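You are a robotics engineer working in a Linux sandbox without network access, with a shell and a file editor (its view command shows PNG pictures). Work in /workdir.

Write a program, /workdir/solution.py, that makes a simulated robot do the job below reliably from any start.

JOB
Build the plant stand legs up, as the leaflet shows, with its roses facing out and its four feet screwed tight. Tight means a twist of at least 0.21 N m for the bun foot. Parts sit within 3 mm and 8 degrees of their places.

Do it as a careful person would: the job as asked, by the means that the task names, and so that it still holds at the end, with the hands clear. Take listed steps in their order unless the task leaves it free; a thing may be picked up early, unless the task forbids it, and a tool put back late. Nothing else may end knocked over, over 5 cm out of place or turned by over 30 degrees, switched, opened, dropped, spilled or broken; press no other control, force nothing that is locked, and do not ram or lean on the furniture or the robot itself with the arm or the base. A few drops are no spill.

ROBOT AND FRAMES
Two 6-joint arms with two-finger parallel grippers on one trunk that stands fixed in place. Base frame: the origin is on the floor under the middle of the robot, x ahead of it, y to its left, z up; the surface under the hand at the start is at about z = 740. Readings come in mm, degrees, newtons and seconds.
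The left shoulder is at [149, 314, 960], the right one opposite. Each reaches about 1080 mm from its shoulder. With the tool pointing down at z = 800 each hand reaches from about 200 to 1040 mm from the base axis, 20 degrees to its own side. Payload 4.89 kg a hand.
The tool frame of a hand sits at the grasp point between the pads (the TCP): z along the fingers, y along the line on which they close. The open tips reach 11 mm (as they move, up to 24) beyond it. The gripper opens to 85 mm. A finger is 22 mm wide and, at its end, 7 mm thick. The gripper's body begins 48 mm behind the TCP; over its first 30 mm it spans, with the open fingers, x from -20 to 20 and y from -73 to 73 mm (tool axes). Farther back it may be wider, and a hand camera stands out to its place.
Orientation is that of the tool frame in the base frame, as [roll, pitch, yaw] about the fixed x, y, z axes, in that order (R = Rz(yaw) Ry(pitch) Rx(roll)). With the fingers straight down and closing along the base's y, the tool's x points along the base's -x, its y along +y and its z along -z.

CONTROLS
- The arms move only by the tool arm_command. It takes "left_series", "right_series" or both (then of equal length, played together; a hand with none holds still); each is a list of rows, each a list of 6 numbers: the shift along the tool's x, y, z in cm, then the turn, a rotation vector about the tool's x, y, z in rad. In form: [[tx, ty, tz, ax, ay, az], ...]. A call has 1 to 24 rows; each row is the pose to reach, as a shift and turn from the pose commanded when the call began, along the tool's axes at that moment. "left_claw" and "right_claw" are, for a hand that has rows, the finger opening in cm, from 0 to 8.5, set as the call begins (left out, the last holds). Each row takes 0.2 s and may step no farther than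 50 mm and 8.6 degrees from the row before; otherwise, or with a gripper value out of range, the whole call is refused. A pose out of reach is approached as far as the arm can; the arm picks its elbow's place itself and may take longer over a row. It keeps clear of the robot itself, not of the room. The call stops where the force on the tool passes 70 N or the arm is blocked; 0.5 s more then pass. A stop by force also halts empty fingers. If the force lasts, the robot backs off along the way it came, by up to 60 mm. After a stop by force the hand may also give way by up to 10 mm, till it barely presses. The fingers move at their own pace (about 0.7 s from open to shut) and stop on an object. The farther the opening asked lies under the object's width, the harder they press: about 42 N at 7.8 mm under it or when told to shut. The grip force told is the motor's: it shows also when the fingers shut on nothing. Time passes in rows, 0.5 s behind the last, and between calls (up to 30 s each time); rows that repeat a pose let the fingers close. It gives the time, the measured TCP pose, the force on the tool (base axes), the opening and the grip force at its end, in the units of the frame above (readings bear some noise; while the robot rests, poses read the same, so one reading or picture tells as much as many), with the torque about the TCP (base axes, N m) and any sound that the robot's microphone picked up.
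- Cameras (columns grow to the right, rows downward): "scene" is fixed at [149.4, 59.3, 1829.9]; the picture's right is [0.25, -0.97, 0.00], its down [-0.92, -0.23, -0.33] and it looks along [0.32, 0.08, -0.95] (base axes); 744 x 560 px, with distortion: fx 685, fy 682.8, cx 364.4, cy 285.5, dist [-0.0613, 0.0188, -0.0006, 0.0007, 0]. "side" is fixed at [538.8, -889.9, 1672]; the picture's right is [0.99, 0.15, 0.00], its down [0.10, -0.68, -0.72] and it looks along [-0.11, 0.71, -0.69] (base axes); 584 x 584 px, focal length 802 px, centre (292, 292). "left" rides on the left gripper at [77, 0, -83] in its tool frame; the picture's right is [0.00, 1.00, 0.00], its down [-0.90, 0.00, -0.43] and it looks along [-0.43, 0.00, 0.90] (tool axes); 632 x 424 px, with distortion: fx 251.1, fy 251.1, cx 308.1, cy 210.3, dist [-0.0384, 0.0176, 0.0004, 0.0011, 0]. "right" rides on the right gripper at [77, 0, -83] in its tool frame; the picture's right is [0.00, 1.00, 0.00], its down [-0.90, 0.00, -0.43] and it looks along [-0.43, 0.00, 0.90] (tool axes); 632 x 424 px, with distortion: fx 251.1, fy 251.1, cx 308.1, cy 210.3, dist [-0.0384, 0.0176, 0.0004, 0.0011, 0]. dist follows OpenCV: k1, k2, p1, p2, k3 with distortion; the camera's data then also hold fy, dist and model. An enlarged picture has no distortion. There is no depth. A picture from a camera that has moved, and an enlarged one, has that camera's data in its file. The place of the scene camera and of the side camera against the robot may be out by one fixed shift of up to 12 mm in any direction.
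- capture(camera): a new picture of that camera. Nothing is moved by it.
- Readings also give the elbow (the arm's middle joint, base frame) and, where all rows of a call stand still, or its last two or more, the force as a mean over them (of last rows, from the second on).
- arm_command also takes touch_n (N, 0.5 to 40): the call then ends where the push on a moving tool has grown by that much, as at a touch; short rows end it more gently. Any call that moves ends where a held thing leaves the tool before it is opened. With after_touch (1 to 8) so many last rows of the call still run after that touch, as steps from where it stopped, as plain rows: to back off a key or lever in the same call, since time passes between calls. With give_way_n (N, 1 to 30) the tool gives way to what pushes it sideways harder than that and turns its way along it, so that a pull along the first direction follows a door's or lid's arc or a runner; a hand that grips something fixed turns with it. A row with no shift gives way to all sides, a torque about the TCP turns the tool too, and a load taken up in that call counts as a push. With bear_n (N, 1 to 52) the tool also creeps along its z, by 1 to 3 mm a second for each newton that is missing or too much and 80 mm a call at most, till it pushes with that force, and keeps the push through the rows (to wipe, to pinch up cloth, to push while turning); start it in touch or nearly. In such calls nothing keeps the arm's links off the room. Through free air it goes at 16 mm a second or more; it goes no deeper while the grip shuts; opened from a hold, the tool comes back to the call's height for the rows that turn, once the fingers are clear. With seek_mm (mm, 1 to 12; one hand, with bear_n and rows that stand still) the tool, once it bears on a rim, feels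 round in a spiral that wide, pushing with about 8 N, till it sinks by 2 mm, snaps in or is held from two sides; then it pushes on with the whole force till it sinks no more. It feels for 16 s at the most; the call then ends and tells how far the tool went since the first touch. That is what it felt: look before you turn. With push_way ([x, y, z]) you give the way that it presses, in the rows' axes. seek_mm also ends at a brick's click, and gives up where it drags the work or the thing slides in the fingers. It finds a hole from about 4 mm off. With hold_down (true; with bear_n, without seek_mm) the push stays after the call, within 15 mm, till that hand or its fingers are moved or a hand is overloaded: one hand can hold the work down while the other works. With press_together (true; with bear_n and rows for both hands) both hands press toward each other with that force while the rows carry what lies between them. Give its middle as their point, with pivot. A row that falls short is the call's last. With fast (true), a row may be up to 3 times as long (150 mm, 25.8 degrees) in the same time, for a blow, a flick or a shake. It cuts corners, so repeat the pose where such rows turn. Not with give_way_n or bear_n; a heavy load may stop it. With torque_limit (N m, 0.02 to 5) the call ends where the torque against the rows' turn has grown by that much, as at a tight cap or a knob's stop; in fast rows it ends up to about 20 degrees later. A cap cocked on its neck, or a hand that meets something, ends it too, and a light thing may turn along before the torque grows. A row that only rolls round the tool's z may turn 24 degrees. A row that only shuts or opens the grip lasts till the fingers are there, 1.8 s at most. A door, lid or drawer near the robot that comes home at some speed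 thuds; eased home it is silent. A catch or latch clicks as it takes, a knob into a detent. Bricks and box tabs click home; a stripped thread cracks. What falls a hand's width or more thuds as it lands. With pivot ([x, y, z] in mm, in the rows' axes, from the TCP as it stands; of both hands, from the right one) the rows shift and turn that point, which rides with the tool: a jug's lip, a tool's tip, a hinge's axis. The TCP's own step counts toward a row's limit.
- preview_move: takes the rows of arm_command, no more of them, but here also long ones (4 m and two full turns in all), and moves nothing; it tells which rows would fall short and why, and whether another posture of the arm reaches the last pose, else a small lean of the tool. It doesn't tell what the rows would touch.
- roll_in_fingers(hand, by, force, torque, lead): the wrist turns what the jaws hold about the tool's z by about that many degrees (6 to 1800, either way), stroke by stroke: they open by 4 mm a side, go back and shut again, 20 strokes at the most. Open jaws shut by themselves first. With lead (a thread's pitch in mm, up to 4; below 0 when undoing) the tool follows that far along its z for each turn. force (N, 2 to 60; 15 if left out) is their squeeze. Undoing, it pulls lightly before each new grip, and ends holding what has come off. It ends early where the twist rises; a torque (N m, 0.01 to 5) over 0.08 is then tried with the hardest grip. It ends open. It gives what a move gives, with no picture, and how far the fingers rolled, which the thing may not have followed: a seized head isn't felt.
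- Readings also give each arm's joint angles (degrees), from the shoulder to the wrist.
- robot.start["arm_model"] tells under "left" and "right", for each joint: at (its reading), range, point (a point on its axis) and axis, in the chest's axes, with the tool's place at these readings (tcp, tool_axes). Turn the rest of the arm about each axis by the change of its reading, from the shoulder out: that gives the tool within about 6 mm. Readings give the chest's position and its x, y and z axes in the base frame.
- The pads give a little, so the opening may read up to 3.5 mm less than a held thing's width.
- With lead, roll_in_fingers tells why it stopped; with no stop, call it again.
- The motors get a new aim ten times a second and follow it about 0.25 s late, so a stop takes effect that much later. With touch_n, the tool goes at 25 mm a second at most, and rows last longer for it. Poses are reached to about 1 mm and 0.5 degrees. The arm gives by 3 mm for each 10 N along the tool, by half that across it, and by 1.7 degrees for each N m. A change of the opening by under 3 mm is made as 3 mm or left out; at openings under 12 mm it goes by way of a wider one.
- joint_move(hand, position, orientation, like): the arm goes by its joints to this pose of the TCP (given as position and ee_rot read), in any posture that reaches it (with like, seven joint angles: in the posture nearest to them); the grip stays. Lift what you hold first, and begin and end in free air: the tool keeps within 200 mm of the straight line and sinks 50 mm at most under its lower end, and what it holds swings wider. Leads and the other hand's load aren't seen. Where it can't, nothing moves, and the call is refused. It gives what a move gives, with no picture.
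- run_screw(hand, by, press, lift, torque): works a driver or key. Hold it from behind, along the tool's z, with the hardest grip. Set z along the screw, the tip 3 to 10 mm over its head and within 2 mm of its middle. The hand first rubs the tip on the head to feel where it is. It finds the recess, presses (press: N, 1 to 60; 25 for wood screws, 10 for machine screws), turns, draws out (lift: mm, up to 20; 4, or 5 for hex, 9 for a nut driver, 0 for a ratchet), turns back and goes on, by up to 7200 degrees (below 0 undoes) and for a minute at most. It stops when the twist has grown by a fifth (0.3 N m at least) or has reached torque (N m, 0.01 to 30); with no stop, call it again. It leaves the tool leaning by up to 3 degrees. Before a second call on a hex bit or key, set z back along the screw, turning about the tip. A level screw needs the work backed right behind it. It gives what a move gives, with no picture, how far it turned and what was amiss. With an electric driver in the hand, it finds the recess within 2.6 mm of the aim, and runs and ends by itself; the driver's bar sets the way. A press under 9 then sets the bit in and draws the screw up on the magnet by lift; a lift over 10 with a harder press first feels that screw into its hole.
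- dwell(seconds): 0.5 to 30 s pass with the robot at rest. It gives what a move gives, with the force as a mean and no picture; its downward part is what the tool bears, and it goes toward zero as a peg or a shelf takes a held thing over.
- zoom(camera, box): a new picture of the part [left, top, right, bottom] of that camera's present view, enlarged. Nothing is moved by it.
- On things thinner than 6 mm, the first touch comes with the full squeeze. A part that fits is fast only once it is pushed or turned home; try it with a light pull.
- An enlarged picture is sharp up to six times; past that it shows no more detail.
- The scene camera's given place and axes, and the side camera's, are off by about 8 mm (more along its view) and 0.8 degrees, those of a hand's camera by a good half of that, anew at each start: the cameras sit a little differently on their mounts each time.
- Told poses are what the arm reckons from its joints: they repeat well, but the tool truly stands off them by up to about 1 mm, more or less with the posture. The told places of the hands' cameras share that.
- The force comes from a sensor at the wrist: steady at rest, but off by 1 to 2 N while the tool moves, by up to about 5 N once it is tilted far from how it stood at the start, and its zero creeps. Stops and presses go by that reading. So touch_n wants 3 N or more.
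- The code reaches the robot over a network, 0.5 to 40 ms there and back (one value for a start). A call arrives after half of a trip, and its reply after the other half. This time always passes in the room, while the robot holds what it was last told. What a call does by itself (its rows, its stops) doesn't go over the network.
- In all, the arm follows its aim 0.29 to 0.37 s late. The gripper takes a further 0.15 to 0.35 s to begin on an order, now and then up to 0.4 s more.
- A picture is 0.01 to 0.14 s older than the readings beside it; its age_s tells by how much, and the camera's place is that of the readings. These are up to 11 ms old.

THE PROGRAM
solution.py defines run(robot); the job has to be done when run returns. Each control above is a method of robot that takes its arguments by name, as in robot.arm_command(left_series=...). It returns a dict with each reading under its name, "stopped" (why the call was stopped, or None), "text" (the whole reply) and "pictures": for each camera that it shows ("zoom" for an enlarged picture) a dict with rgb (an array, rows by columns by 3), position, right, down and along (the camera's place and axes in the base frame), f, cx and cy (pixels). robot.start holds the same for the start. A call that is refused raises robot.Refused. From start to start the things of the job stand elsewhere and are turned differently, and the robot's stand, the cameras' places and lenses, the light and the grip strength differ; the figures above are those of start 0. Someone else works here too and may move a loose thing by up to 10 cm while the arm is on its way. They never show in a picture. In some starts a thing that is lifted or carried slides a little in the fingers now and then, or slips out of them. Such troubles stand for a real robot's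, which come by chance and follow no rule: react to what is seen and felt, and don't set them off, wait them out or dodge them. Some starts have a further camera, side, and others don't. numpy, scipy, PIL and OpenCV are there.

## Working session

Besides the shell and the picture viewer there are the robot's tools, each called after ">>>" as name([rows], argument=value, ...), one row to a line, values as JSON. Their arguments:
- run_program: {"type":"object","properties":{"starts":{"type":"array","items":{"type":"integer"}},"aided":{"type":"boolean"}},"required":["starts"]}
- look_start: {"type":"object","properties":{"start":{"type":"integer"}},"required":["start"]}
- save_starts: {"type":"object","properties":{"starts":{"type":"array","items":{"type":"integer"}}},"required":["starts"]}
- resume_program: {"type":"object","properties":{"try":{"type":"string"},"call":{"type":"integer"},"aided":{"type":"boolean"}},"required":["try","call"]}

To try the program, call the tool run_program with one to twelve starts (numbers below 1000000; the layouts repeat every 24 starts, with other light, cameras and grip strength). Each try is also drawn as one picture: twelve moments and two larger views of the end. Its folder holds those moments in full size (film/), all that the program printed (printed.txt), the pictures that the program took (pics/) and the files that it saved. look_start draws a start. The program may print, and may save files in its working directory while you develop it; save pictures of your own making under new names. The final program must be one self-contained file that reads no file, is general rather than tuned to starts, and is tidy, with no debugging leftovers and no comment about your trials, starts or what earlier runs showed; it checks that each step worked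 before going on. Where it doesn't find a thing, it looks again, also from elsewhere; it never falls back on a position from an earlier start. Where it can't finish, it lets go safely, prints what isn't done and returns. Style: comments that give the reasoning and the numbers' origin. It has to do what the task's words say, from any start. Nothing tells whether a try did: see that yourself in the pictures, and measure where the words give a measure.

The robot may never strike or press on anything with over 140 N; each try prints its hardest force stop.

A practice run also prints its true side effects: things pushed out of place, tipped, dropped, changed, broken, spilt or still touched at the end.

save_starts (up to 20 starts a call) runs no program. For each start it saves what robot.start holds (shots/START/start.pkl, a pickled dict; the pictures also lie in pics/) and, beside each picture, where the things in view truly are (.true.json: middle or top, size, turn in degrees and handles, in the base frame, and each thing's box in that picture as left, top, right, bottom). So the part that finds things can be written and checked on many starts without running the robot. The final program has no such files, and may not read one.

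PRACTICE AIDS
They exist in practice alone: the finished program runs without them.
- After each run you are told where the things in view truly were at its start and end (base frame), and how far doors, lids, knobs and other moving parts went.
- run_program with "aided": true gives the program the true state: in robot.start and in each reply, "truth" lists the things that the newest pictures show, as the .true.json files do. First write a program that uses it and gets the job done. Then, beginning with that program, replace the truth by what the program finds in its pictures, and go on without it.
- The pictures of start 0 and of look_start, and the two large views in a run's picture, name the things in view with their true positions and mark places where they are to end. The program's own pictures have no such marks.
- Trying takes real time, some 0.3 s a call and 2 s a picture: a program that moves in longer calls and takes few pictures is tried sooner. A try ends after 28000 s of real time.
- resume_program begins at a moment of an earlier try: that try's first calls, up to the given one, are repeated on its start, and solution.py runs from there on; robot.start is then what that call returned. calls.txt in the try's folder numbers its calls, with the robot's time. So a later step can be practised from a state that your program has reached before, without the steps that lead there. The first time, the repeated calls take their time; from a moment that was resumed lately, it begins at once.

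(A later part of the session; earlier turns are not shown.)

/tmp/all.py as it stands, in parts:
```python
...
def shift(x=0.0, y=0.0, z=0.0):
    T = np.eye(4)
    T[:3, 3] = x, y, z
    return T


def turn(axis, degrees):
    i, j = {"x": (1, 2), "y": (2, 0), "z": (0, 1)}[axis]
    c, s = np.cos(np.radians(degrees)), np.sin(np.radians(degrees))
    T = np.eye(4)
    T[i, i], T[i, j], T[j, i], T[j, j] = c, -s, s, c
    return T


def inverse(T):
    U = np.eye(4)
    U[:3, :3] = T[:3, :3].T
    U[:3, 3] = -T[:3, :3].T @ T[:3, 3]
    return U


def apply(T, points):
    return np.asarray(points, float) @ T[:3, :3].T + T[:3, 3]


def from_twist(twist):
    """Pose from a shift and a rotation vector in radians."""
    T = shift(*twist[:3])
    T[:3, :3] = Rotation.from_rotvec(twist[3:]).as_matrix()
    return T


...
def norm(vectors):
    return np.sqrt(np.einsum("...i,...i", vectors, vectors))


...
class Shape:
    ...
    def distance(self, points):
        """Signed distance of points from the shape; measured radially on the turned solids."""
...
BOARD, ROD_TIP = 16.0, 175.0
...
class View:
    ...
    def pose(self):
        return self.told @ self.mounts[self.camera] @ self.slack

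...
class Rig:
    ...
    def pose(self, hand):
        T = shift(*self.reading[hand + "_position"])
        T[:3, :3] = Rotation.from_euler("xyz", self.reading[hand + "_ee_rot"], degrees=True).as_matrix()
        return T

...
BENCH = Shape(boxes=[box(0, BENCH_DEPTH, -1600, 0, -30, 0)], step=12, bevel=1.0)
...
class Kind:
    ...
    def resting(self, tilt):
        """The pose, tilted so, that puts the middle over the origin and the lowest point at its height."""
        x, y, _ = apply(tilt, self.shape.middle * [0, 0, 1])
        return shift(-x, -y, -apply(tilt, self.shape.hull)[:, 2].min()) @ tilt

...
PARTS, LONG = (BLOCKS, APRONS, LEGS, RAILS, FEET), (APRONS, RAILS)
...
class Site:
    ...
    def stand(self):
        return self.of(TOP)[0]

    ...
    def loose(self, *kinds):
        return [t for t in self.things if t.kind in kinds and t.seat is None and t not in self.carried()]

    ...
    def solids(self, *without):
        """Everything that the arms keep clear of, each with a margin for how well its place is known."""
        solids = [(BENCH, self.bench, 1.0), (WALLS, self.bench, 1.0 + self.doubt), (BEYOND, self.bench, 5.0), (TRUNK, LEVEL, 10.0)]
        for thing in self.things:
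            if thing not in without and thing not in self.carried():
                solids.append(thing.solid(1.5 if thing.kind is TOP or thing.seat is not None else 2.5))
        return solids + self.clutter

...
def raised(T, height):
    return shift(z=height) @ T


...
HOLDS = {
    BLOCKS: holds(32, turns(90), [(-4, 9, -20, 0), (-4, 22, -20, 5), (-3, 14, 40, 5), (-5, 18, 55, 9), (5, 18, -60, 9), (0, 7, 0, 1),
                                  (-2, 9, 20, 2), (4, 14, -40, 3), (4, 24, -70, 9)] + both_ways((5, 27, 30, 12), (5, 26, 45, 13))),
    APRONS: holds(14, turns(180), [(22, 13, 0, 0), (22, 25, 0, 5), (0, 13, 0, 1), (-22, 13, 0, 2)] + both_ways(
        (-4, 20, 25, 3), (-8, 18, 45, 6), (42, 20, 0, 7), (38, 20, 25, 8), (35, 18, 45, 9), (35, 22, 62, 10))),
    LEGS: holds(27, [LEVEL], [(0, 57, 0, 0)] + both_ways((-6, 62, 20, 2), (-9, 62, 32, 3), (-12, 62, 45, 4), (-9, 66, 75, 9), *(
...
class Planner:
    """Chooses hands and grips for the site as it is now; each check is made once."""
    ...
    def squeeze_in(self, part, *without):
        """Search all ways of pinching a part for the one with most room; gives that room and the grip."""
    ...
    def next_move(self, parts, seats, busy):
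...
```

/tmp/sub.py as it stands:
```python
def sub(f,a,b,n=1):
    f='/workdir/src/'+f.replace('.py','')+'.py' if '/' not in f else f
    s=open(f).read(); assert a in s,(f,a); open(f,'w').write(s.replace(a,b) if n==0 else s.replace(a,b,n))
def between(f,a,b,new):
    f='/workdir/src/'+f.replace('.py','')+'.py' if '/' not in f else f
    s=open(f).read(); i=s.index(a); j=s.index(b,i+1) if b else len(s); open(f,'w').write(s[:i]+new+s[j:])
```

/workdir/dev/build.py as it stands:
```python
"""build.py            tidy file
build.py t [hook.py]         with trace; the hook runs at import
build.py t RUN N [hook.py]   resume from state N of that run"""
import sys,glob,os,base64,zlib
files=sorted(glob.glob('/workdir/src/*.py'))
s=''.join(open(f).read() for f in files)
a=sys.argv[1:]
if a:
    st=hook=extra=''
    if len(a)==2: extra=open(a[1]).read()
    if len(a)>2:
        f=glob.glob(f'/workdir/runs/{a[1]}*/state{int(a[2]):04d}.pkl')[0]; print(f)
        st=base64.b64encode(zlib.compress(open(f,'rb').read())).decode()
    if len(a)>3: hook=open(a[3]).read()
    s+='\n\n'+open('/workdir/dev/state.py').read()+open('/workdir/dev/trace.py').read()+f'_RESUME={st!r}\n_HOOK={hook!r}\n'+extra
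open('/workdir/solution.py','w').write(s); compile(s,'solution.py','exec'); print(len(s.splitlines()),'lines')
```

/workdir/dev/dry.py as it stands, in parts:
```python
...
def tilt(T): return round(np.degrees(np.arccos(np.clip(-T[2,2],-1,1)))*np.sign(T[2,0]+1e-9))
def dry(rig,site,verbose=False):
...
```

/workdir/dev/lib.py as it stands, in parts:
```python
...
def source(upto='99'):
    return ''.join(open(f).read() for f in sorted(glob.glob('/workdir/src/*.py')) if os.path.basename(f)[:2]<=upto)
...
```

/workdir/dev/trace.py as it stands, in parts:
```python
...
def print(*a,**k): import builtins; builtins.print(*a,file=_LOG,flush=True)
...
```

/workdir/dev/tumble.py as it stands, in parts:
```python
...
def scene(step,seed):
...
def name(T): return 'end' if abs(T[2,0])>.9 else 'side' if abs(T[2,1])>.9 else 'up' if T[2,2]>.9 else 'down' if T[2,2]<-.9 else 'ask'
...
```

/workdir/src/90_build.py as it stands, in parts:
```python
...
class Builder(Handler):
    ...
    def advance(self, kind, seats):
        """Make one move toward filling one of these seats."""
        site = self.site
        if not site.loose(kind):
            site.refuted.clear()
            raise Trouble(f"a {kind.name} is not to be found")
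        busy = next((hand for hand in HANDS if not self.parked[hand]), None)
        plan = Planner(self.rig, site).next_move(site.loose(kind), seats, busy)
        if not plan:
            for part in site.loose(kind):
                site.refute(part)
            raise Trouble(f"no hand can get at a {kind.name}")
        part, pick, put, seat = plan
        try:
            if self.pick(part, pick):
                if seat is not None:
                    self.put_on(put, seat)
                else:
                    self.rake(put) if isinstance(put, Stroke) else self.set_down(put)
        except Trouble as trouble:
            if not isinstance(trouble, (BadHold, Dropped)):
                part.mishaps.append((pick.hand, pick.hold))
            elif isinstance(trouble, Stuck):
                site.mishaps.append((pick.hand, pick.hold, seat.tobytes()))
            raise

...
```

```bash
cd /workdir && python3 - <<'E'
import sys; sys.path.insert(0,'/tmp')
from sub import *
sub('90_build','''            except Trouble as trouble:
                print(trouble)
                troubles.append(trouble)
''','''            except (Trouble, ValueError, cv2.error) as trouble:
                # A picture that the fitting can make nothing of is a trouble like any other.
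                print(trouble)
                troubles.append(trouble)
''')
E
cat > dev/fuzz.py <<'E'
"""fuzz.py A B  odd poses of the part that is next; looks for exceptions and dead ends in the planner"""
import sys,traceback; sys.path.insert(0,'/workdir/dev')
import dry,tumble
G=dry.source.__globals__; globals().update({k:v for k,v in G.items() if not k.startswith('__')})
def one(seed):
    rng=np.random.default_rng(seed); step=seed%6; t=time.time()
    rig,site,part,seats=tumble.scene(step,seed//6+24*seed); kind=part.kind; mode=seed//6%3
    tilts=[T for ts,_ in kind.rests for T in ts if not(kind in LONG and abs(T[2,0])>.9)]
    if mode==0: part.pose=site.stand.pose@raised(seats[0],rng.uniform(8,25)); part.askew=True
    else:
        for _ in range(3000):
            T=site.stand.pose@shift(*rng.uniform(-60,60,2) if mode==1 else rng.uniform(-130,130,2),BOARD*(mode==1))@turn('z',rng.uniform(0,360))@(tilts[rng.integers(len(tilts))] if mode==1 else kind.resting(from_twist(np.r_[0,0,0,Rotation.random(random_state=rng).as_rotvec()])))
            p=apply(T,kind.skin)
            if min(s.distance(apply(inverse(U),p)).min() for s,U,_ in site.solids(part) if s is not BENCH)>-.1: break
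        else: return f'{seed} no room'
        part.pose=T; part.askew=mode==2
    out=[kind.name,['on rod','inside','askew'][mode],tumble.name(part.pose),str(apply(inverse(site.stand.pose),part.middle).round())]
    try:
        for k in range(6):
            plan=Planner(rig,site).next_move(site.loose(kind),seats,None)
            if not plan: out.append('FAIL %.1f'%Planner(rig,site).squeeze_in(part)[0]); break
            p,pick,put,seat=plan
            out.append('%s%s%s%d>%d(%.0f)'%('' if p is part else p.kind.name.split()[-1],'T'*(pick.hold not in HOLDS[p.kind]),pick.hand[0],dry.tilt(pick.tool),dry.tilt(put.tool),pick.cost+put.cost))
            if seat is not None: break
            if isinstance(put,Stroke): out.append('RAKE'); put.part.pose=shift(*put.pull*(1-12/norm(put.pull)))@put.part.pose
            else: p.pose,p.askew=put.pose,False; out.append(tumble.name(p.pose))
        else: out.append('LOOP')
    except Exception: out.append('EXC '+traceback.format_exc()[-400:])
    return '%d '%seed+' '.join(out)+' T=%.0f'%(time.time()-t)
for s in range(int(sys.argv[1]),int(sys.argv[2])): print(one(s),flush=True)
E
python3 dev/build.py t; (OMP_NUM_THREADS=1 nice -n 19 python3 dev/fuzz.py 0 54 > /tmp/fuzz.txt 2>&1 &)
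```

```text
2986 lines
```

>>> run_program(starts=[50,54,63,38,40,65,67,68,69,70,57,58], aided=true)

```text
start 50: the program ran to its end; ended at 1494 s after 707 calls; force stops 0; side effects: none; picture: runs/037_start50/film.png
truly, at the start (base frame, mm): 
truly, at the end (base frame, mm): stand top middle [706.0, -457.0, 828.0], turned -136.0 degrees; corner block middle [809.0, -459.0, 776.0], turned 134.0 degrees; rose apron middle [759.0, -406.0, 776.0], turned 134.0 degrees; turned leg middle [704.0, -560.0, 843.0], turned -61.0 degrees; corner block middle [704.0, -560.0, 776.0], turned 44.0 degrees; rose apron middle [653.0, -509.0, 776.0], turned -46.0 degrees; turned leg middle [708.0, -356.0, 843.0], turned 43.0 degrees; corner block middle [604.0, -456.0, 776.0], turned -46.0 degrees; rose apron middle [655.0, -404.0, 776.0], turned -137.0 degrees; turned leg middle [808.0, -460.0, 843.0], turned -115.0 degrees; corner block middle [708.0, -356.0, 776.0], turned -136.0 degrees; rose apron middle [758.0, -510.0, 776.0], turned 44.0 degrees; turned leg middle [604.0, -455.0, 843.0], turned -11.0 degrees; cross rail middle [706.0, -457.0, 897.0], turned -1.0 degrees; cross rail middle [706.0, -457.0, 897.0], turned 89.0 degrees; bun foot middle [808.0, -460.0, 916.0], turned 77.0 degrees

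start 54: the program ran to its end; ended at 1625 s after 788 calls; force stops 0; side effects: none; picture: runs/037_start54/film.png
truly, at the start (base frame, mm): stand top middle [727.0, 360.0, 828.0], turned -87.0 degrees; corner block middle [684.0, 586.0, 760.0], turned -163.0 degrees; rose apron middle [547.0, 264.0, 760.0], turned 63.0 degrees; turned leg middle [846.0, 508.0, 796.0], turned -141.0 degrees; corner block middle [542.0, 547.0, 760.0], turned 175.0 degrees; rose apron middle [693.0, 131.0, 766.0], turned -88.0 degrees; turned leg middle [768.0, 675.0, 754.0], turned 172.0 degrees; corner block middle [568.0, 380.0, 760.0], turned 34.0 degrees; rose apron middle [763.0, 134.0, 766.0], turned -88.0 degrees; turned leg middle [702.0, 710.0, 787.0], turned -40.0 degrees; corner block middle [963.0, 615.0, 760.0], turned -67.0 degrees; rose apron middle [833.0, 137.0, 766.0], turned -88.0 degrees; turned leg middle [598.0, 541.0, 787.0], turned 48.0 degrees; cross rail middle [743.0, 22.0, 746.0], turned -5.0 degrees; cross rail middle [721.0, -74.0, 746.0], turned 20.0 degrees; bun foot middle [868.0, 690.0, 753.0], turned -119.0 degrees
truly, at the end (base frame, mm): stand top middle [723.0, 361.0, 828.0], turned -88.0 degrees; corner block middle [648.0, 431.0, 776.0], turned -89.0 degrees; rose apron middle [724.0, 287.0, 776.0], turned 2.0 degrees; turned leg middle [792.0, 435.0, 843.0], turned -157.0 degrees; corner block middle [653.0, 286.0, 776.0], turned 6.0 degrees; rose apron middle [648.0, 360.0, 776.0], turned -89.0 degrees; turned leg middle [649.0, 430.0, 843.0], turned 161.0 degrees; corner block middle [798.0, 291.0, 776.0], turned 91.0 degrees; rose apron middle [797.0, 364.0, 776.0], turned 92.0 degrees; turned leg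 middle [797.0, 291.0, 843.0], turned -141.0 degrees; corner block middle [792.0, 435.0, 776.0], turned -178.0 degrees; rose apron middle [720.0, 435.0, 776.0], turned -178.0 degrees; turned leg middle [653.0, 287.0, 843.0], turned 42.0 degrees; cross rail middle [722.0, 361.0, 897.0], turned 47.0 degrees; cross rail middle [723.0, 361.0, 897.0], turned 137.0 degrees; bun foot middle [793.0, 435.0, 916.0], turned -48.0 degrees

start 63: the program ran to its end; ended at 1707 s after 799 calls; force stops 0; side effects: none; picture: runs/037_start63/film.png
truly, at the start (base frame, mm): stand top middle [737.0, 198.0, 828.0], turned -96.0 degrees; corner block middle [648.0, 422.0, 760.0], turned -92.0 degrees; rose apron middle [704.0, -285.0, 760.0], turned -7.0 degrees; turned leg middle [666.0, 500.0, 787.0], turned 30.0 degrees; corner block middle [562.0, 229.0, 760.0], turned -120.0 degrees; rose apron middle [686.0, -4.0, 766.0], turned -93.0 degrees; turned leg middle [540.0, 388.0, 787.0], turned -149.0 degrees; corner block middle [588.0, 173.0, 760.0], turned 84.0 degrees; rose apron middle [756.0, -8.0, 766.0], turned -93.0 degrees; turned leg middle [750.0, 517.0, 787.0], turned -88.0 degrees; corner block middle [940.0, 448.0, 760.0], turned -54.0 degrees; rose apron middle [826.0, -12.0, 766.0], turned -93.0 degrees; turned leg middle [587.0, 311.0, 787.0], turned -149.0 degrees; cross rail middle [770.0, -129.0, 746.0], turned -176.0 degrees; cross rail middle [790.0, -183.0, 746.0], turned 5.0 degrees; bun foot middle [648.0, 345.0, 753.0], turned 119.0 degrees
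truly, at the end (base frame, mm): stand top middle [737.0, 201.0, 828.0], turned -97.0 degrees; corner block middle [657.0, 138.0, 776.0], turned -6.0 degrees; rose apron middle [728.0, 128.0, 776.0], turned -7.0 degrees; turned leg middle [799.0, 120.0, 843.0], turned -68.0 degrees; corner block middle [818.0, 263.0, 776.0], turned 173.0 degrees; rose apron middle [664.0, 210.0, 776.0], turned -97.0 degrees; turned leg middle [818.0, 263.0, 843.0], turned -156.0 degrees; corner block middle [674.0, 281.0, 776.0], turned -96.0 degrees; rose apron middle [745.0, 274.0, 776.0], turned 173.0 degrees; turned leg middle [656.0, 139.0, 843.0], turned -59.0 degrees; corner block middle [800.0, 120.0, 776.0], turned 82.0 degrees; rose apron middle [811.0, 190.0, 776.0], turned 83.0 degrees; turned leg middle [675.0, 281.0, 843.0], turned -147.0 degrees; cross rail middle [737.0, 201.0, 897.0], turned 128.0 degrees; cross rail middle [737.0, 201.0, 897.0], turned 38.0 degrees; bun foot middle [656.0, 138.0, 916.0], turned 107.0 degrees

start 38: the program ran to its end; ended at 1428 s after 715 calls; force stops 0; side effects: none; picture: runs/037_start38/film.png
truly, at the start (base frame, mm): stand top middle [764.0, 333.0, 828.0], turned -90.0 degrees; corner block middle [642.0, 477.0, 760.0], turned 35.0 degrees; rose apron middle [603.0, 141.0, 766.0], turned -92.0 degrees; turned leg middle [570.0, 621.0, 787.0], turned 79.0 degrees; corner block middle [561.0, 464.0, 760.0], turned -159.0 degrees; rose apron middle [673.0, 139.0, 766.0], turned -92.0 degrees; turned leg middle [591.0, 341.0, 787.0], turned -55.0 degrees; corner block middle [569.0, 259.0, 760.0], turned 133.0 degrees; rose apron middle [743.0, 137.0, 766.0], turned -92.0 degrees; turned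 leg middle [951.0, 696.0, 787.0], turned -53.0 degrees; corner block middle [720.0, 675.0, 760.0], turned 162.0 degrees; rose apron middle [813.0, 135.0, 766.0], turned -92.0 degrees; turned leg middle [875.0, 684.0, 787.0], turned -96.0 degrees; cross rail middle [747.0, 29.0, 746.0], turned -1.0 degrees; cross rail middle [646.0, -27.0, 746.0], turned 5.0 degrees; bun foot middle [627.0, 668.0, 753.0], turned 127.0 degrees
truly, at the end (base frame, mm): stand top middle [764.0, 334.0, 828.0], turned -92.0 degrees; corner block middle [690.0, 264.0, 776.0], turned -1.0 degrees; rose apron middle [762.0, 261.0, 776.0], turned -2.0 degrees; turned leg middle [833.0, 260.0, 843.0], turned 34.0 degrees; corner block middle [693.0, 408.0, 776.0], turned -90.0 degrees; rose apron middle [690.0, 337.0, 776.0], turned -91.0 degrees; turned leg middle [837.0, 404.0, 843.0], turned -45.0 degrees; corner block middle [835.0, 260.0, 776.0], turned 88.0 degrees; rose apron middle [838.0, 333.0, 776.0], turned 89.0 degrees; turned leg middle [693.0, 408.0, 843.0], turned -120.0 degrees; corner block middle [838.0, 405.0, 776.0], turned -180.0 degrees; rose apron middle [765.0, 408.0, 776.0], turned 179.0 degrees; turned leg middle [690.0, 264.0, 843.0], turned -157.0 degrees; cross rail middle [764.0, 334.0, 897.0], turned 44.0 degrees; cross rail middle [764.0, 334.0, 897.0], turned -47.0 degrees; bun foot middle [690.0, 264.0, 916.0], turned 141.0 degrees

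start 40: the program ran to its end; ended at 1784 s after 871 calls; force stops 0; side effects: none; picture: runs/037_start40/film.png
truly, at the start (base frame, mm): stand top middle [685.0, 279.0, 828.0], turned -88.0 degrees; corner block middle [532.0, 452.0, 760.0], turned -99.0 degrees; rose apron middle [619.0, 99.0, 766.0], turned -95.0 degrees; turned leg middle [686.0, 508.0, 787.0], turned -145.0 degrees; corner block middle [586.0, 449.0, 760.0], turned 164.0 degrees; rose apron middle [530.0, 166.0, 760.0], turned 104.0 degrees; turned leg middle [966.0, 548.0, 787.0], turned -86.0 degrees; corner block middle [544.0, 356.0, 760.0], turned 144.0 degrees; rose apron middle [759.0, 87.0, 766.0], turned -95.0 degrees; turned leg middle [831.0, 405.0, 787.0], turned 68.0 degrees; corner block middle [689.0, 432.0, 760.0], turned -67.0 degrees; rose apron middle [772.0, -146.0, 760.0], turned 25.0 degrees; turned leg middle [616.0, 578.0, 787.0], turned 52.0 degrees; cross rail middle [755.0, -12.0, 746.0], turned -7.0 degrees; cross rail middle [704.0, -77.0, 746.0], turned -1.0 degrees; bun foot middle [783.0, 607.0, 753.0], turned 121.0 degrees
truly, at the end (base frame, mm): stand top middle [678.0, 293.0, 828.0], turned -89.0 degrees; corner block middle [604.0, 364.0, 776.0], turned -89.0 degrees; rose apron middle [604.0, 293.0, 776.0], turned 91.0 degrees; turned leg middle [751.0, 222.0, 843.0], turned -174.0 degrees; corner block middle [749.0, 366.0, 776.0], turned -179.0 degrees; rose apron middle [676.0, 367.0, 776.0], turned -179.0 degrees; turned leg middle [749.0, 366.0, 843.0], turned -123.0 degrees; corner block middle [607.0, 220.0, 776.0], turned 1.0 degrees; rose apron middle [752.0, 295.0, 776.0], turned 90.0 degrees; turned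 leg middle [605.0, 364.0, 843.0], turned 61.0 degrees; corner block middle [751.0, 222.0, 776.0], turned 90.0 degrees; rose apron middle [679.0, 220.0, 776.0], turned 1.0 degrees; turned leg middle [607.0, 220.0, 843.0], turned 17.0 degrees; cross rail middle [678.0, 293.0, 897.0], turned -44.0 degrees; cross rail middle [678.0, 293.0, 897.0], turned 46.0 degrees; bun foot middle [606.0, 220.0, 916.0], turned 44.0 degrees

start 65: the program ran to its end; ended at 1618 s after 768 calls; force stops 0; side effects: none; picture: runs/037_start65/film.png
truly, at the start (base frame, mm): stand top middle [767.0, 180.0, 828.0], turned -88.0 degrees; corner block middle [923.0, 521.0, 760.0], turned 32.0 degrees; rose apron middle [558.0, 104.0, 760.0], turned 127.0 degrees; turned leg middle [803.0, 354.0, 796.0], turned 33.0 degrees; corner block middle [556.0, 420.0, 760.0], turned 174.0 degrees; rose apron middle [808.0, -287.0, 760.0], turned 33.0 degrees; turned leg middle [636.0, 386.0, 787.0], turned 90.0 degrees; corner block middle [601.0, 319.0, 760.0], turned -60.0 degrees; rose apron middle [765.0, -21.0, 766.0], turned -88.0 degrees; turned leg middle [600.0, 484.0, 787.0], turned -154.0 degrees; corner block middle [834.0, 529.0, 760.0], turned -107.0 degrees; rose apron middle [835.0, -18.0, 766.0], turned -88.0 degrees; turned leg middle [627.0, 257.0, 787.0], turned 166.0 degrees; cross rail middle [748.0, -124.0, 746.0], turned 7.0 degrees; cross rail middle [766.0, -190.0, 746.0], turned -3.0 degrees; bun foot middle [686.0, 327.0, 753.0], turned 177.0 degrees
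truly, at the end (base frame, mm): stand top middle [765.0, 182.0, 828.0], turned -88.0 degrees; corner block middle [696.0, 107.0, 776.0], turned 0.0 degrees; rose apron middle [764.0, 256.0, 776.0], turned -178.0 degrees; turned leg middle [695.0, 108.0, 843.0], turned 11.0 degrees; corner block middle [840.0, 112.0, 776.0], turned 92.0 degrees; rose apron middle [692.0, 180.0, 776.0], turned -88.0 degrees; turned leg middle [835.0, 257.0, 843.0], turned 80.0 degrees; corner block middle [691.0, 252.0, 776.0], turned -88.0 degrees; rose apron middle [768.0, 108.0, 776.0], turned 2.0 degrees; turned leg middle [840.0, 112.0, 843.0], turned 142.0 degrees; corner block middle [835.0, 257.0, 776.0], turned -178.0 degrees; rose apron middle [839.0, 186.0, 776.0], turned 92.0 degrees; turned leg middle [691.0, 251.0, 843.0], turned 149.0 degrees; cross rail middle [765.0, 182.0, 897.0], turned -43.0 degrees; cross rail middle [765.0, 182.0, 897.0], turned 47.0 degrees; bun foot middle [840.0, 113.0, 916.0], turned 158.0 degrees

start 67: the program ran to its end; ended at 1564 s after 738 calls; force stops 0; side effects: none; picture: runs/037_start67/film.png
truly, at the start (base frame, mm): stand top middle [714.0, 195.0, 828.0], turned -84.0 degrees; corner block middle [761.0, 556.0, 760.0], turned 148.0 degrees; rose apron middle [554.0, -29.0, 766.0], turned -90.0 degrees; turned leg middle [571.0, 406.0, 787.0], turned 67.0 degrees; corner block middle [629.0, 391.0, 760.0], turned -154.0 degrees; rose apron middle [801.0, -258.0, 760.0], turned 21.0 degrees; turned leg middle [818.0, 356.0, 796.0], turned -89.0 degrees; corner block middle [928.0, 388.0, 760.0], turned -158.0 degrees; rose apron middle [694.0, -29.0, 766.0], turned -90.0 degrees; turned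 leg middle [785.0, 400.0, 796.0], turned 2.0 degrees; corner block middle [899.0, 445.0, 760.0], turned -69.0 degrees; rose apron middle [556.0, 107.0, 760.0], turned -100.0 degrees; turned leg middle [558.0, 296.0, 787.0], turned 1.0 degrees; cross rail middle [690.0, -118.0, 746.0], turned 1.0 degrees; cross rail middle [660.0, -178.0, 746.0], turned -4.0 degrees; bun foot middle [666.0, 509.0, 753.0], turned -94.0 degrees
truly, at the end (base frame, mm): stand top middle [712.0, 199.0, 828.0], turned -86.0 degrees; corner block middle [778.0, 276.0, 776.0], turned -176.0 degrees; rose apron middle [785.0, 205.0, 776.0], turned 94.0 degrees; turned leg middle [635.0, 266.0, 843.0], turned 53.0 degrees; corner block middle [634.0, 265.0, 776.0], turned -86.0 degrees; rose apron middle [638.0, 192.0, 776.0], turned -85.0 degrees; turned leg middle [789.0, 133.0, 843.0], turned -115.0 degrees; corner block middle [789.0, 133.0, 776.0], turned 95.0 degrees; rose apron middle [705.0, 272.0, 776.0], turned -176.0 degrees; turned leg middle [645.0, 122.0, 843.0], turned -27.0 degrees; corner block middle [645.0, 121.0, 776.0], turned 4.0 degrees; rose apron middle [716.0, 126.0, 776.0], turned 4.0 degrees; turned leg middle [778.0, 276.0, 843.0], turned 6.0 degrees; cross rail middle [711.0, 199.0, 897.0], turned -41.0 degrees; cross rail middle [712.0, 199.0, 897.0], turned 49.0 degrees; bun foot middle [778.0, 276.0, 916.0], turned 156.0 degrees

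start 68: the program ran to its end; ended at 1413 s after 694 calls; force stops 0; side effects: none; picture: runs/037_start68/film.png
truly, at the start (base frame, mm): stand top middle [672.0, 290.0, 828.0], turned -90.0 degrees; corner block middle [582.0, 468.0, 760.0], turned -99.0 degrees; rose apron middle [763.0, -160.0, 760.0], turned 17.0 degrees; turned leg middle [768.0, 596.0, 787.0], turned 61.0 degrees; corner block middle [518.0, 518.0, 760.0], turned 1.0 degrees; rose apron middle [637.0, 90.0, 766.0], turned -95.0 degrees; turned leg middle [534.0, 650.0, 787.0], turned -71.0 degrees; corner block middle [486.0, 151.0, 760.0], turned -82.0 degrees; rose apron middle [707.0, 84.0, 766.0], turned -95.0 degrees; turned leg middle [785.0, 507.0, 796.0], turned -64.0 degrees; corner block middle [470.0, 426.0, 760.0], turned 60.0 degrees; rose apron middle [777.0, 78.0, 766.0], turned -95.0 degrees; turned leg middle [633.0, 479.0, 787.0], turned 3.0 degrees; cross rail middle [645.0, -18.0, 746.0], turned 2.0 degrees; cross rail middle [702.0, -93.0, 746.0], turned 6.0 degrees; bun foot middle [545.0, 586.0, 753.0], turned -67.0 degrees
truly, at the end (base frame, mm): stand top middle [671.0, 291.0, 828.0], turned -91.0 degrees; corner block middle [745.0, 362.0, 776.0], turned 180.0 degrees; rose apron middle [671.0, 217.0, 776.0], turned -1.0 degrees; turned leg middle [601.0, 364.0, 843.0], turned 5.0 degrees; corner block middle [598.0, 220.0, 776.0], turned -4.0 degrees; rose apron middle [746.0, 288.0, 776.0], turned 89.0 degrees; turned leg middle [597.0, 220.0, 843.0], turned -156.0 degrees; corner block middle [600.0, 364.0, 776.0], turned -92.0 degrees; rose apron middle [598.0, 292.0, 776.0], turned -90.0 degrees; turned leg middle [744.0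, 361.0, 843.0], turned -76.0 degrees; corner block middle [743.0, 217.0, 776.0], turned 86.0 degrees; rose apron middle [672.0, 364.0, 776.0], turned 180.0 degrees; turned leg middle [742.0, 218.0, 843.0], turned -16.0 degrees; cross rail middle [671.0, 291.0, 897.0], turned 44.0 degrees; cross rail middle [671.0, 291.0, 897.0], turned -46.0 degrees; bun foot middle [598.0, 220.0, 916.0], turned -125.0 degrees

start 69: the program ran to its end; ended at 1618 s after 788 calls; force stops 0; side effects: none; picture: runs/037_start69/film.png
truly, at the start (base frame, mm): stand top middle [472.0, 240.0, 828.0], turned -90.0 degrees; corner block middle [391.0, 446.0, 760.0], turned -16.0 degrees; rose apron middle [305.0, 23.0, 760.0], turned 82.0 degrees; turned leg middle [604.0, 197.0, 787.0], turned -161.0 degrees; corner block middle [339.0, 272.0, 760.0], turned -177.0 degrees; rose apron middle [450.0, 22.0, 766.0], turned -81.0 degrees; turned leg middle [351.0, 380.0, 787.0], turned 117.0 degrees; corner block middle [286.0, 126.0, 760.0], turned -64.0 degrees; rose apron middle [520.0, 33.0, 766.0], turned -81.0 degrees; turned leg middle [299.0, 600.0, 787.0], turned 112.0 degrees; corner block middle [324.0, 526.0, 760.0], turned -124.0 degrees; rose apron middle [589.0, 44.0, 766.0], turned -81.0 degrees; turned leg middle [282.0, 243.0, 787.0], turned 153.0 degrees; cross rail middle [391.0, -76.0, 746.0], turned -2.0 degrees; cross rail middle [402.0, -158.0, 746.0], turned 5.0 degrees; bun foot middle [484.0, 566.0, 753.0], turned 83.0 degrees
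truly, at the end (base frame, mm): stand top middle [473.0, 241.0, 828.0], turned -94.0 degrees; corner block middle [406.0, 318.0, 776.0], turned -93.0 degrees; rose apron middle [477.0, 315.0, 776.0], turned 177.0 degrees; turned leg middle [550.0, 309.0, 843.0], turned -152.0 degrees; corner block middle [541.0, 164.0, 776.0], turned 86.0 degrees; rose apron middle [469.0, 167.0, 776.0], turned -4.0 degrees; turned leg middle [541.0, 164.0, 843.0], turned 83.0 degrees; corner block middle [397.0, 174.0, 776.0], turned -6.0 degrees; rose apron middle [400.0, 246.0, 776.0], turned -94.0 degrees; turned leg middle [406.0, 318.0, 843.0], turned 140.0 degrees; corner block middle [550.0, 309.0, 776.0], turned 177.0 degrees; rose apron middle [548.0, 238.0, 776.0], turned 86.0 degrees; turned leg middle [397.0, 174.0, 843.0], turned 149.0 degrees; cross rail middle [473.0, 241.0, 897.0], turned -49.0 degrees; cross rail middle [473.0, 241.0, 897.0], turned -139.0 degrees; bun foot middle [397.0, 174.0, 916.0], turned 85.0 degrees

start 70: the program ran to its end; ended at 1518 s after 746 calls; force stops 0; side effects: none; picture: runs/037_start70/film.png
truly, at the start (base frame, mm): stand top middle [722.0, 340.0, 828.0], turned -90.0 degrees; corner block middle [561.0, 711.0, 760.0], turned -58.0 degrees; rose apron middle [607.0, 112.0, 766.0], turned -77.0 degrees; turned leg middle [602.0, 656.0, 787.0], turned -84.0 degrees; corner block middle [556.0, 470.0, 760.0], turned -75.0 degrees; rose apron middle [675.0, 128.0, 766.0], turned -77.0 degrees; turned leg middle [897.0, 599.0, 787.0], turned -8.0 degrees; corner block middle [542.0, 538.0, 760.0], turned 18.0 degrees; rose apron middle [723.0, -93.0, 760.0], turned 35.0 degrees; turned leg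 middle [661.0, 627.0, 787.0], turned -125.0 degrees; corner block middle [559.0, 257.0, 760.0], turned 40.0 degrees; rose apron middle [811.0, 160.0, 766.0], turned -77.0 degrees; turned leg middle [857.0, 393.0, 787.0], turned 17.0 degrees; cross rail middle [639.0, 19.0, 746.0], turned 4.0 degrees; cross rail middle [712.0, -26.0, 746.0], turned 0.0 degrees; bun foot middle [567.0, 356.0, 753.0], turned -67.0 degrees
truly, at the end (base frame, mm): stand top middle [706.0, 339.0, 828.0], turned -89.0 degrees; corner block middle [778.0, 268.0, 776.0], turned 91.0 degrees; rose apron middle [779.0, 339.0, 776.0], turned 90.0 degrees; turned leg middle [635.0, 266.0, 843.0], turned -119.0 degrees; corner block middle [632.0, 410.0, 776.0], turned -89.0 degrees; rose apron middle [631.0, 338.0, 776.0], turned -89.0 degrees; turned leg middle [776.0, 412.0, 843.0], turned -19.0 degrees; corner block middle [634.0, 266.0, 776.0], turned 1.0 degrees; rose apron middle [705.0, 265.0, 776.0], turned 1.0 degrees; turned leg middle [633.0, 410.0, 843.0], turned -148.0 degrees; corner block middle [777.0, 413.0, 776.0], turned -179.0 degrees; rose apron middle [704.0, 413.0, 776.0], turned -179.0 degrees; turned leg middle [779.0, 268.0, 843.0], turned 0.0 degrees; cross rail middle [706.0, 339.0, 897.0], turned -134.0 degrees; cross rail middle [706.0, 339.0, 897.0], turned -44.0 degrees; bun foot middle [632.0, 410.0, 916.0], turned -72.0 degrees

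start 57: the program ran to its end; ended at 1691 s after 803 calls; force stops 0; side effects: none; picture: runs/037_start57/film.png
truly, at the start (base frame, mm): stand top middle [749.0, -469.0, 828.0], turned -139.0 degrees; corner block middle [621.0, -380.0, 760.0], turned 90.0 degrees; rose apron middle [348.0, -702.0, 760.0], turned -21.0 degrees; turned leg middle [929.0, -230.0, 787.0], turned -173.0 degrees; corner block middle [972.0, -268.0, 760.0], turned 130.0 degrees; rose apron middle [407.0, -505.0, 760.0], turned -138.0 degrees; turned leg middle [818.0, -198.0, 787.0], turned 31.0 degrees; corner block middle [1127.0, -368.0, 760.0], turned 26.0 degrees; rose apron middle [584.0, -606.0, 766.0], turned -147.0 degrees; turned leg middle [863.0, -155.0, 787.0], turned 138.0 degrees; corner block middle [787.0, -301.0, 760.0], turned 179.0 degrees; rose apron middle [622.0, -665.0, 766.0], turned -147.0 degrees; turned leg middle [705.0, -268.0, 787.0], turned -164.0 degrees; cross rail middle [488.0, -676.0, 746.0], turned -43.0 degrees; cross rail middle [456.0, -725.0, 746.0], turned -44.0 degrees; bun foot middle [856.0, -255.0, 753.0], turned -143.0 degrees
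truly, at the end (base frame, mm): stand top middle [749.0, -471.0, 828.0], turned -141.0 degrees; corner block middle [647.0, -460.0, 776.0], turned -50.0 degrees; rose apron middle [693.0, -517.0, 776.0], turned -50.0 degrees; turned leg middle [648.0, -461.0, 843.0], turned 169.0 degrees; corner block middle [740.0, -572.0, 776.0], turned 37.0 degrees; rose apron middle [796.0, -528.0, 776.0], turned 40.0 degrees; turned leg middle [851.0, -480.0, 843.0], turned 8.0 degrees; corner block middle [759.0, -369.0, 776.0], turned -139.0 degrees; rose apron middle [701.0, -414.0, 776.0], turned -140.0 degrees; turned leg middle [759.0, -369.0, 843.0], turned 127.0 degrees; corner block middle [851.0, -481.0, 776.0], turned 130.0 degrees; rose apron middle [806.0, -423.0, 776.0], turned 129.0 degrees; turned leg middle [740.0, -572.0, 843.0], turned 173.0 degrees; cross rail middle [749.0, -471.0, 897.0], turned -6.0 degrees; cross rail middle [750.0, -471.0, 897.0], turned -96.0 degrees; bun foot middle [648.0, -461.0, 916.0], turned 169.0 degrees

start 58: the program ran to its end; ended at 1870 s after 872 calls; force stops 0; side effects: none; picture: runs/037_start58/film.png
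truly, at the start (base frame, mm): stand top middle [704.0, -285.0, 828.0], turned 52.0 degrees; corner block middle [859.0, -52.0, 760.0], turned -131.0 degrees; rose apron middle [485.0, -372.0, 760.0], turned 38.0 degrees; turned leg middle [1063.0, -287.0, 787.0], turned -144.0 degrees; corner block middle [892.0, -358.0, 760.0], turned -2.0 degrees; rose apron middle [366.0, -591.0, 760.0], turned 108.0 degrees; turned leg middle [797.0, -80.0, 787.0], turned -58.0 degrees; corner block middle [975.0, -47.0, 760.0], turned 48.0 degrees; rose apron middle [646.0, -500.0, 766.0], turned -142.0 degrees; turned leg middle [922.0, -13.0, 787.0], turned 159.0 degrees; corner block middle [846.0, -204.0, 760.0], turned 155.0 degrees; rose apron middle [689.0, -555.0, 766.0], turned -142.0 degrees; turned leg middle [744.0, -105.0, 787.0], turned -11.0 degrees; cross rail middle [637.0, -673.0, 746.0], turned 139.0 degrees; cross rail middle [489.0, -611.0, 746.0], turned -48.0 degrees; bun foot middle [873.0, 46.0, 753.0], turned 12.0 degrees
truly, at the end (base frame, mm): stand top middle [702.0, -286.0, 828.0], turned 51.0 degrees; corner block middle [600.0, -297.0, 776.0], turned -38.0 degrees; rose apron middle [655.0, -343.0, 776.0], turned -39.0 degrees; turned leg middle [713.0, -388.0, 843.0], turned -144.0 degrees; corner block middle [713.0, -388.0, 776.0], turned 51.0 degrees; rose apron middle [748.0, -228.0, 776.0], turned 141.0 degrees; turned leg middle [691.0, -185.0, 843.0], turned -69.0 degrees; corner block middle [691.0, -184.0, 776.0], turned -129.0 degrees; rose apron middle [643.0, -240.0, 776.0], turned -129.0 degrees; turned leg middle [600.0, -296.0, 843.0], turned 141.0 degrees; corner block middle [803.0, -275.0, 776.0], turned 141.0 degrees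; rose apron middle [759.0, -333.0, 776.0], turned 52.0 degrees; turned leg middle [803.0, -275.0, 843.0], turned -29.0 degrees; cross rail middle [702.0, -285.0, 897.0], turned -174.0 degrees; cross rail middle [702.0, -286.0, 897.0], turned 96.0 degrees; bun foot middle [713.0, -387.0, 916.0], turned -49.0 degrees
```

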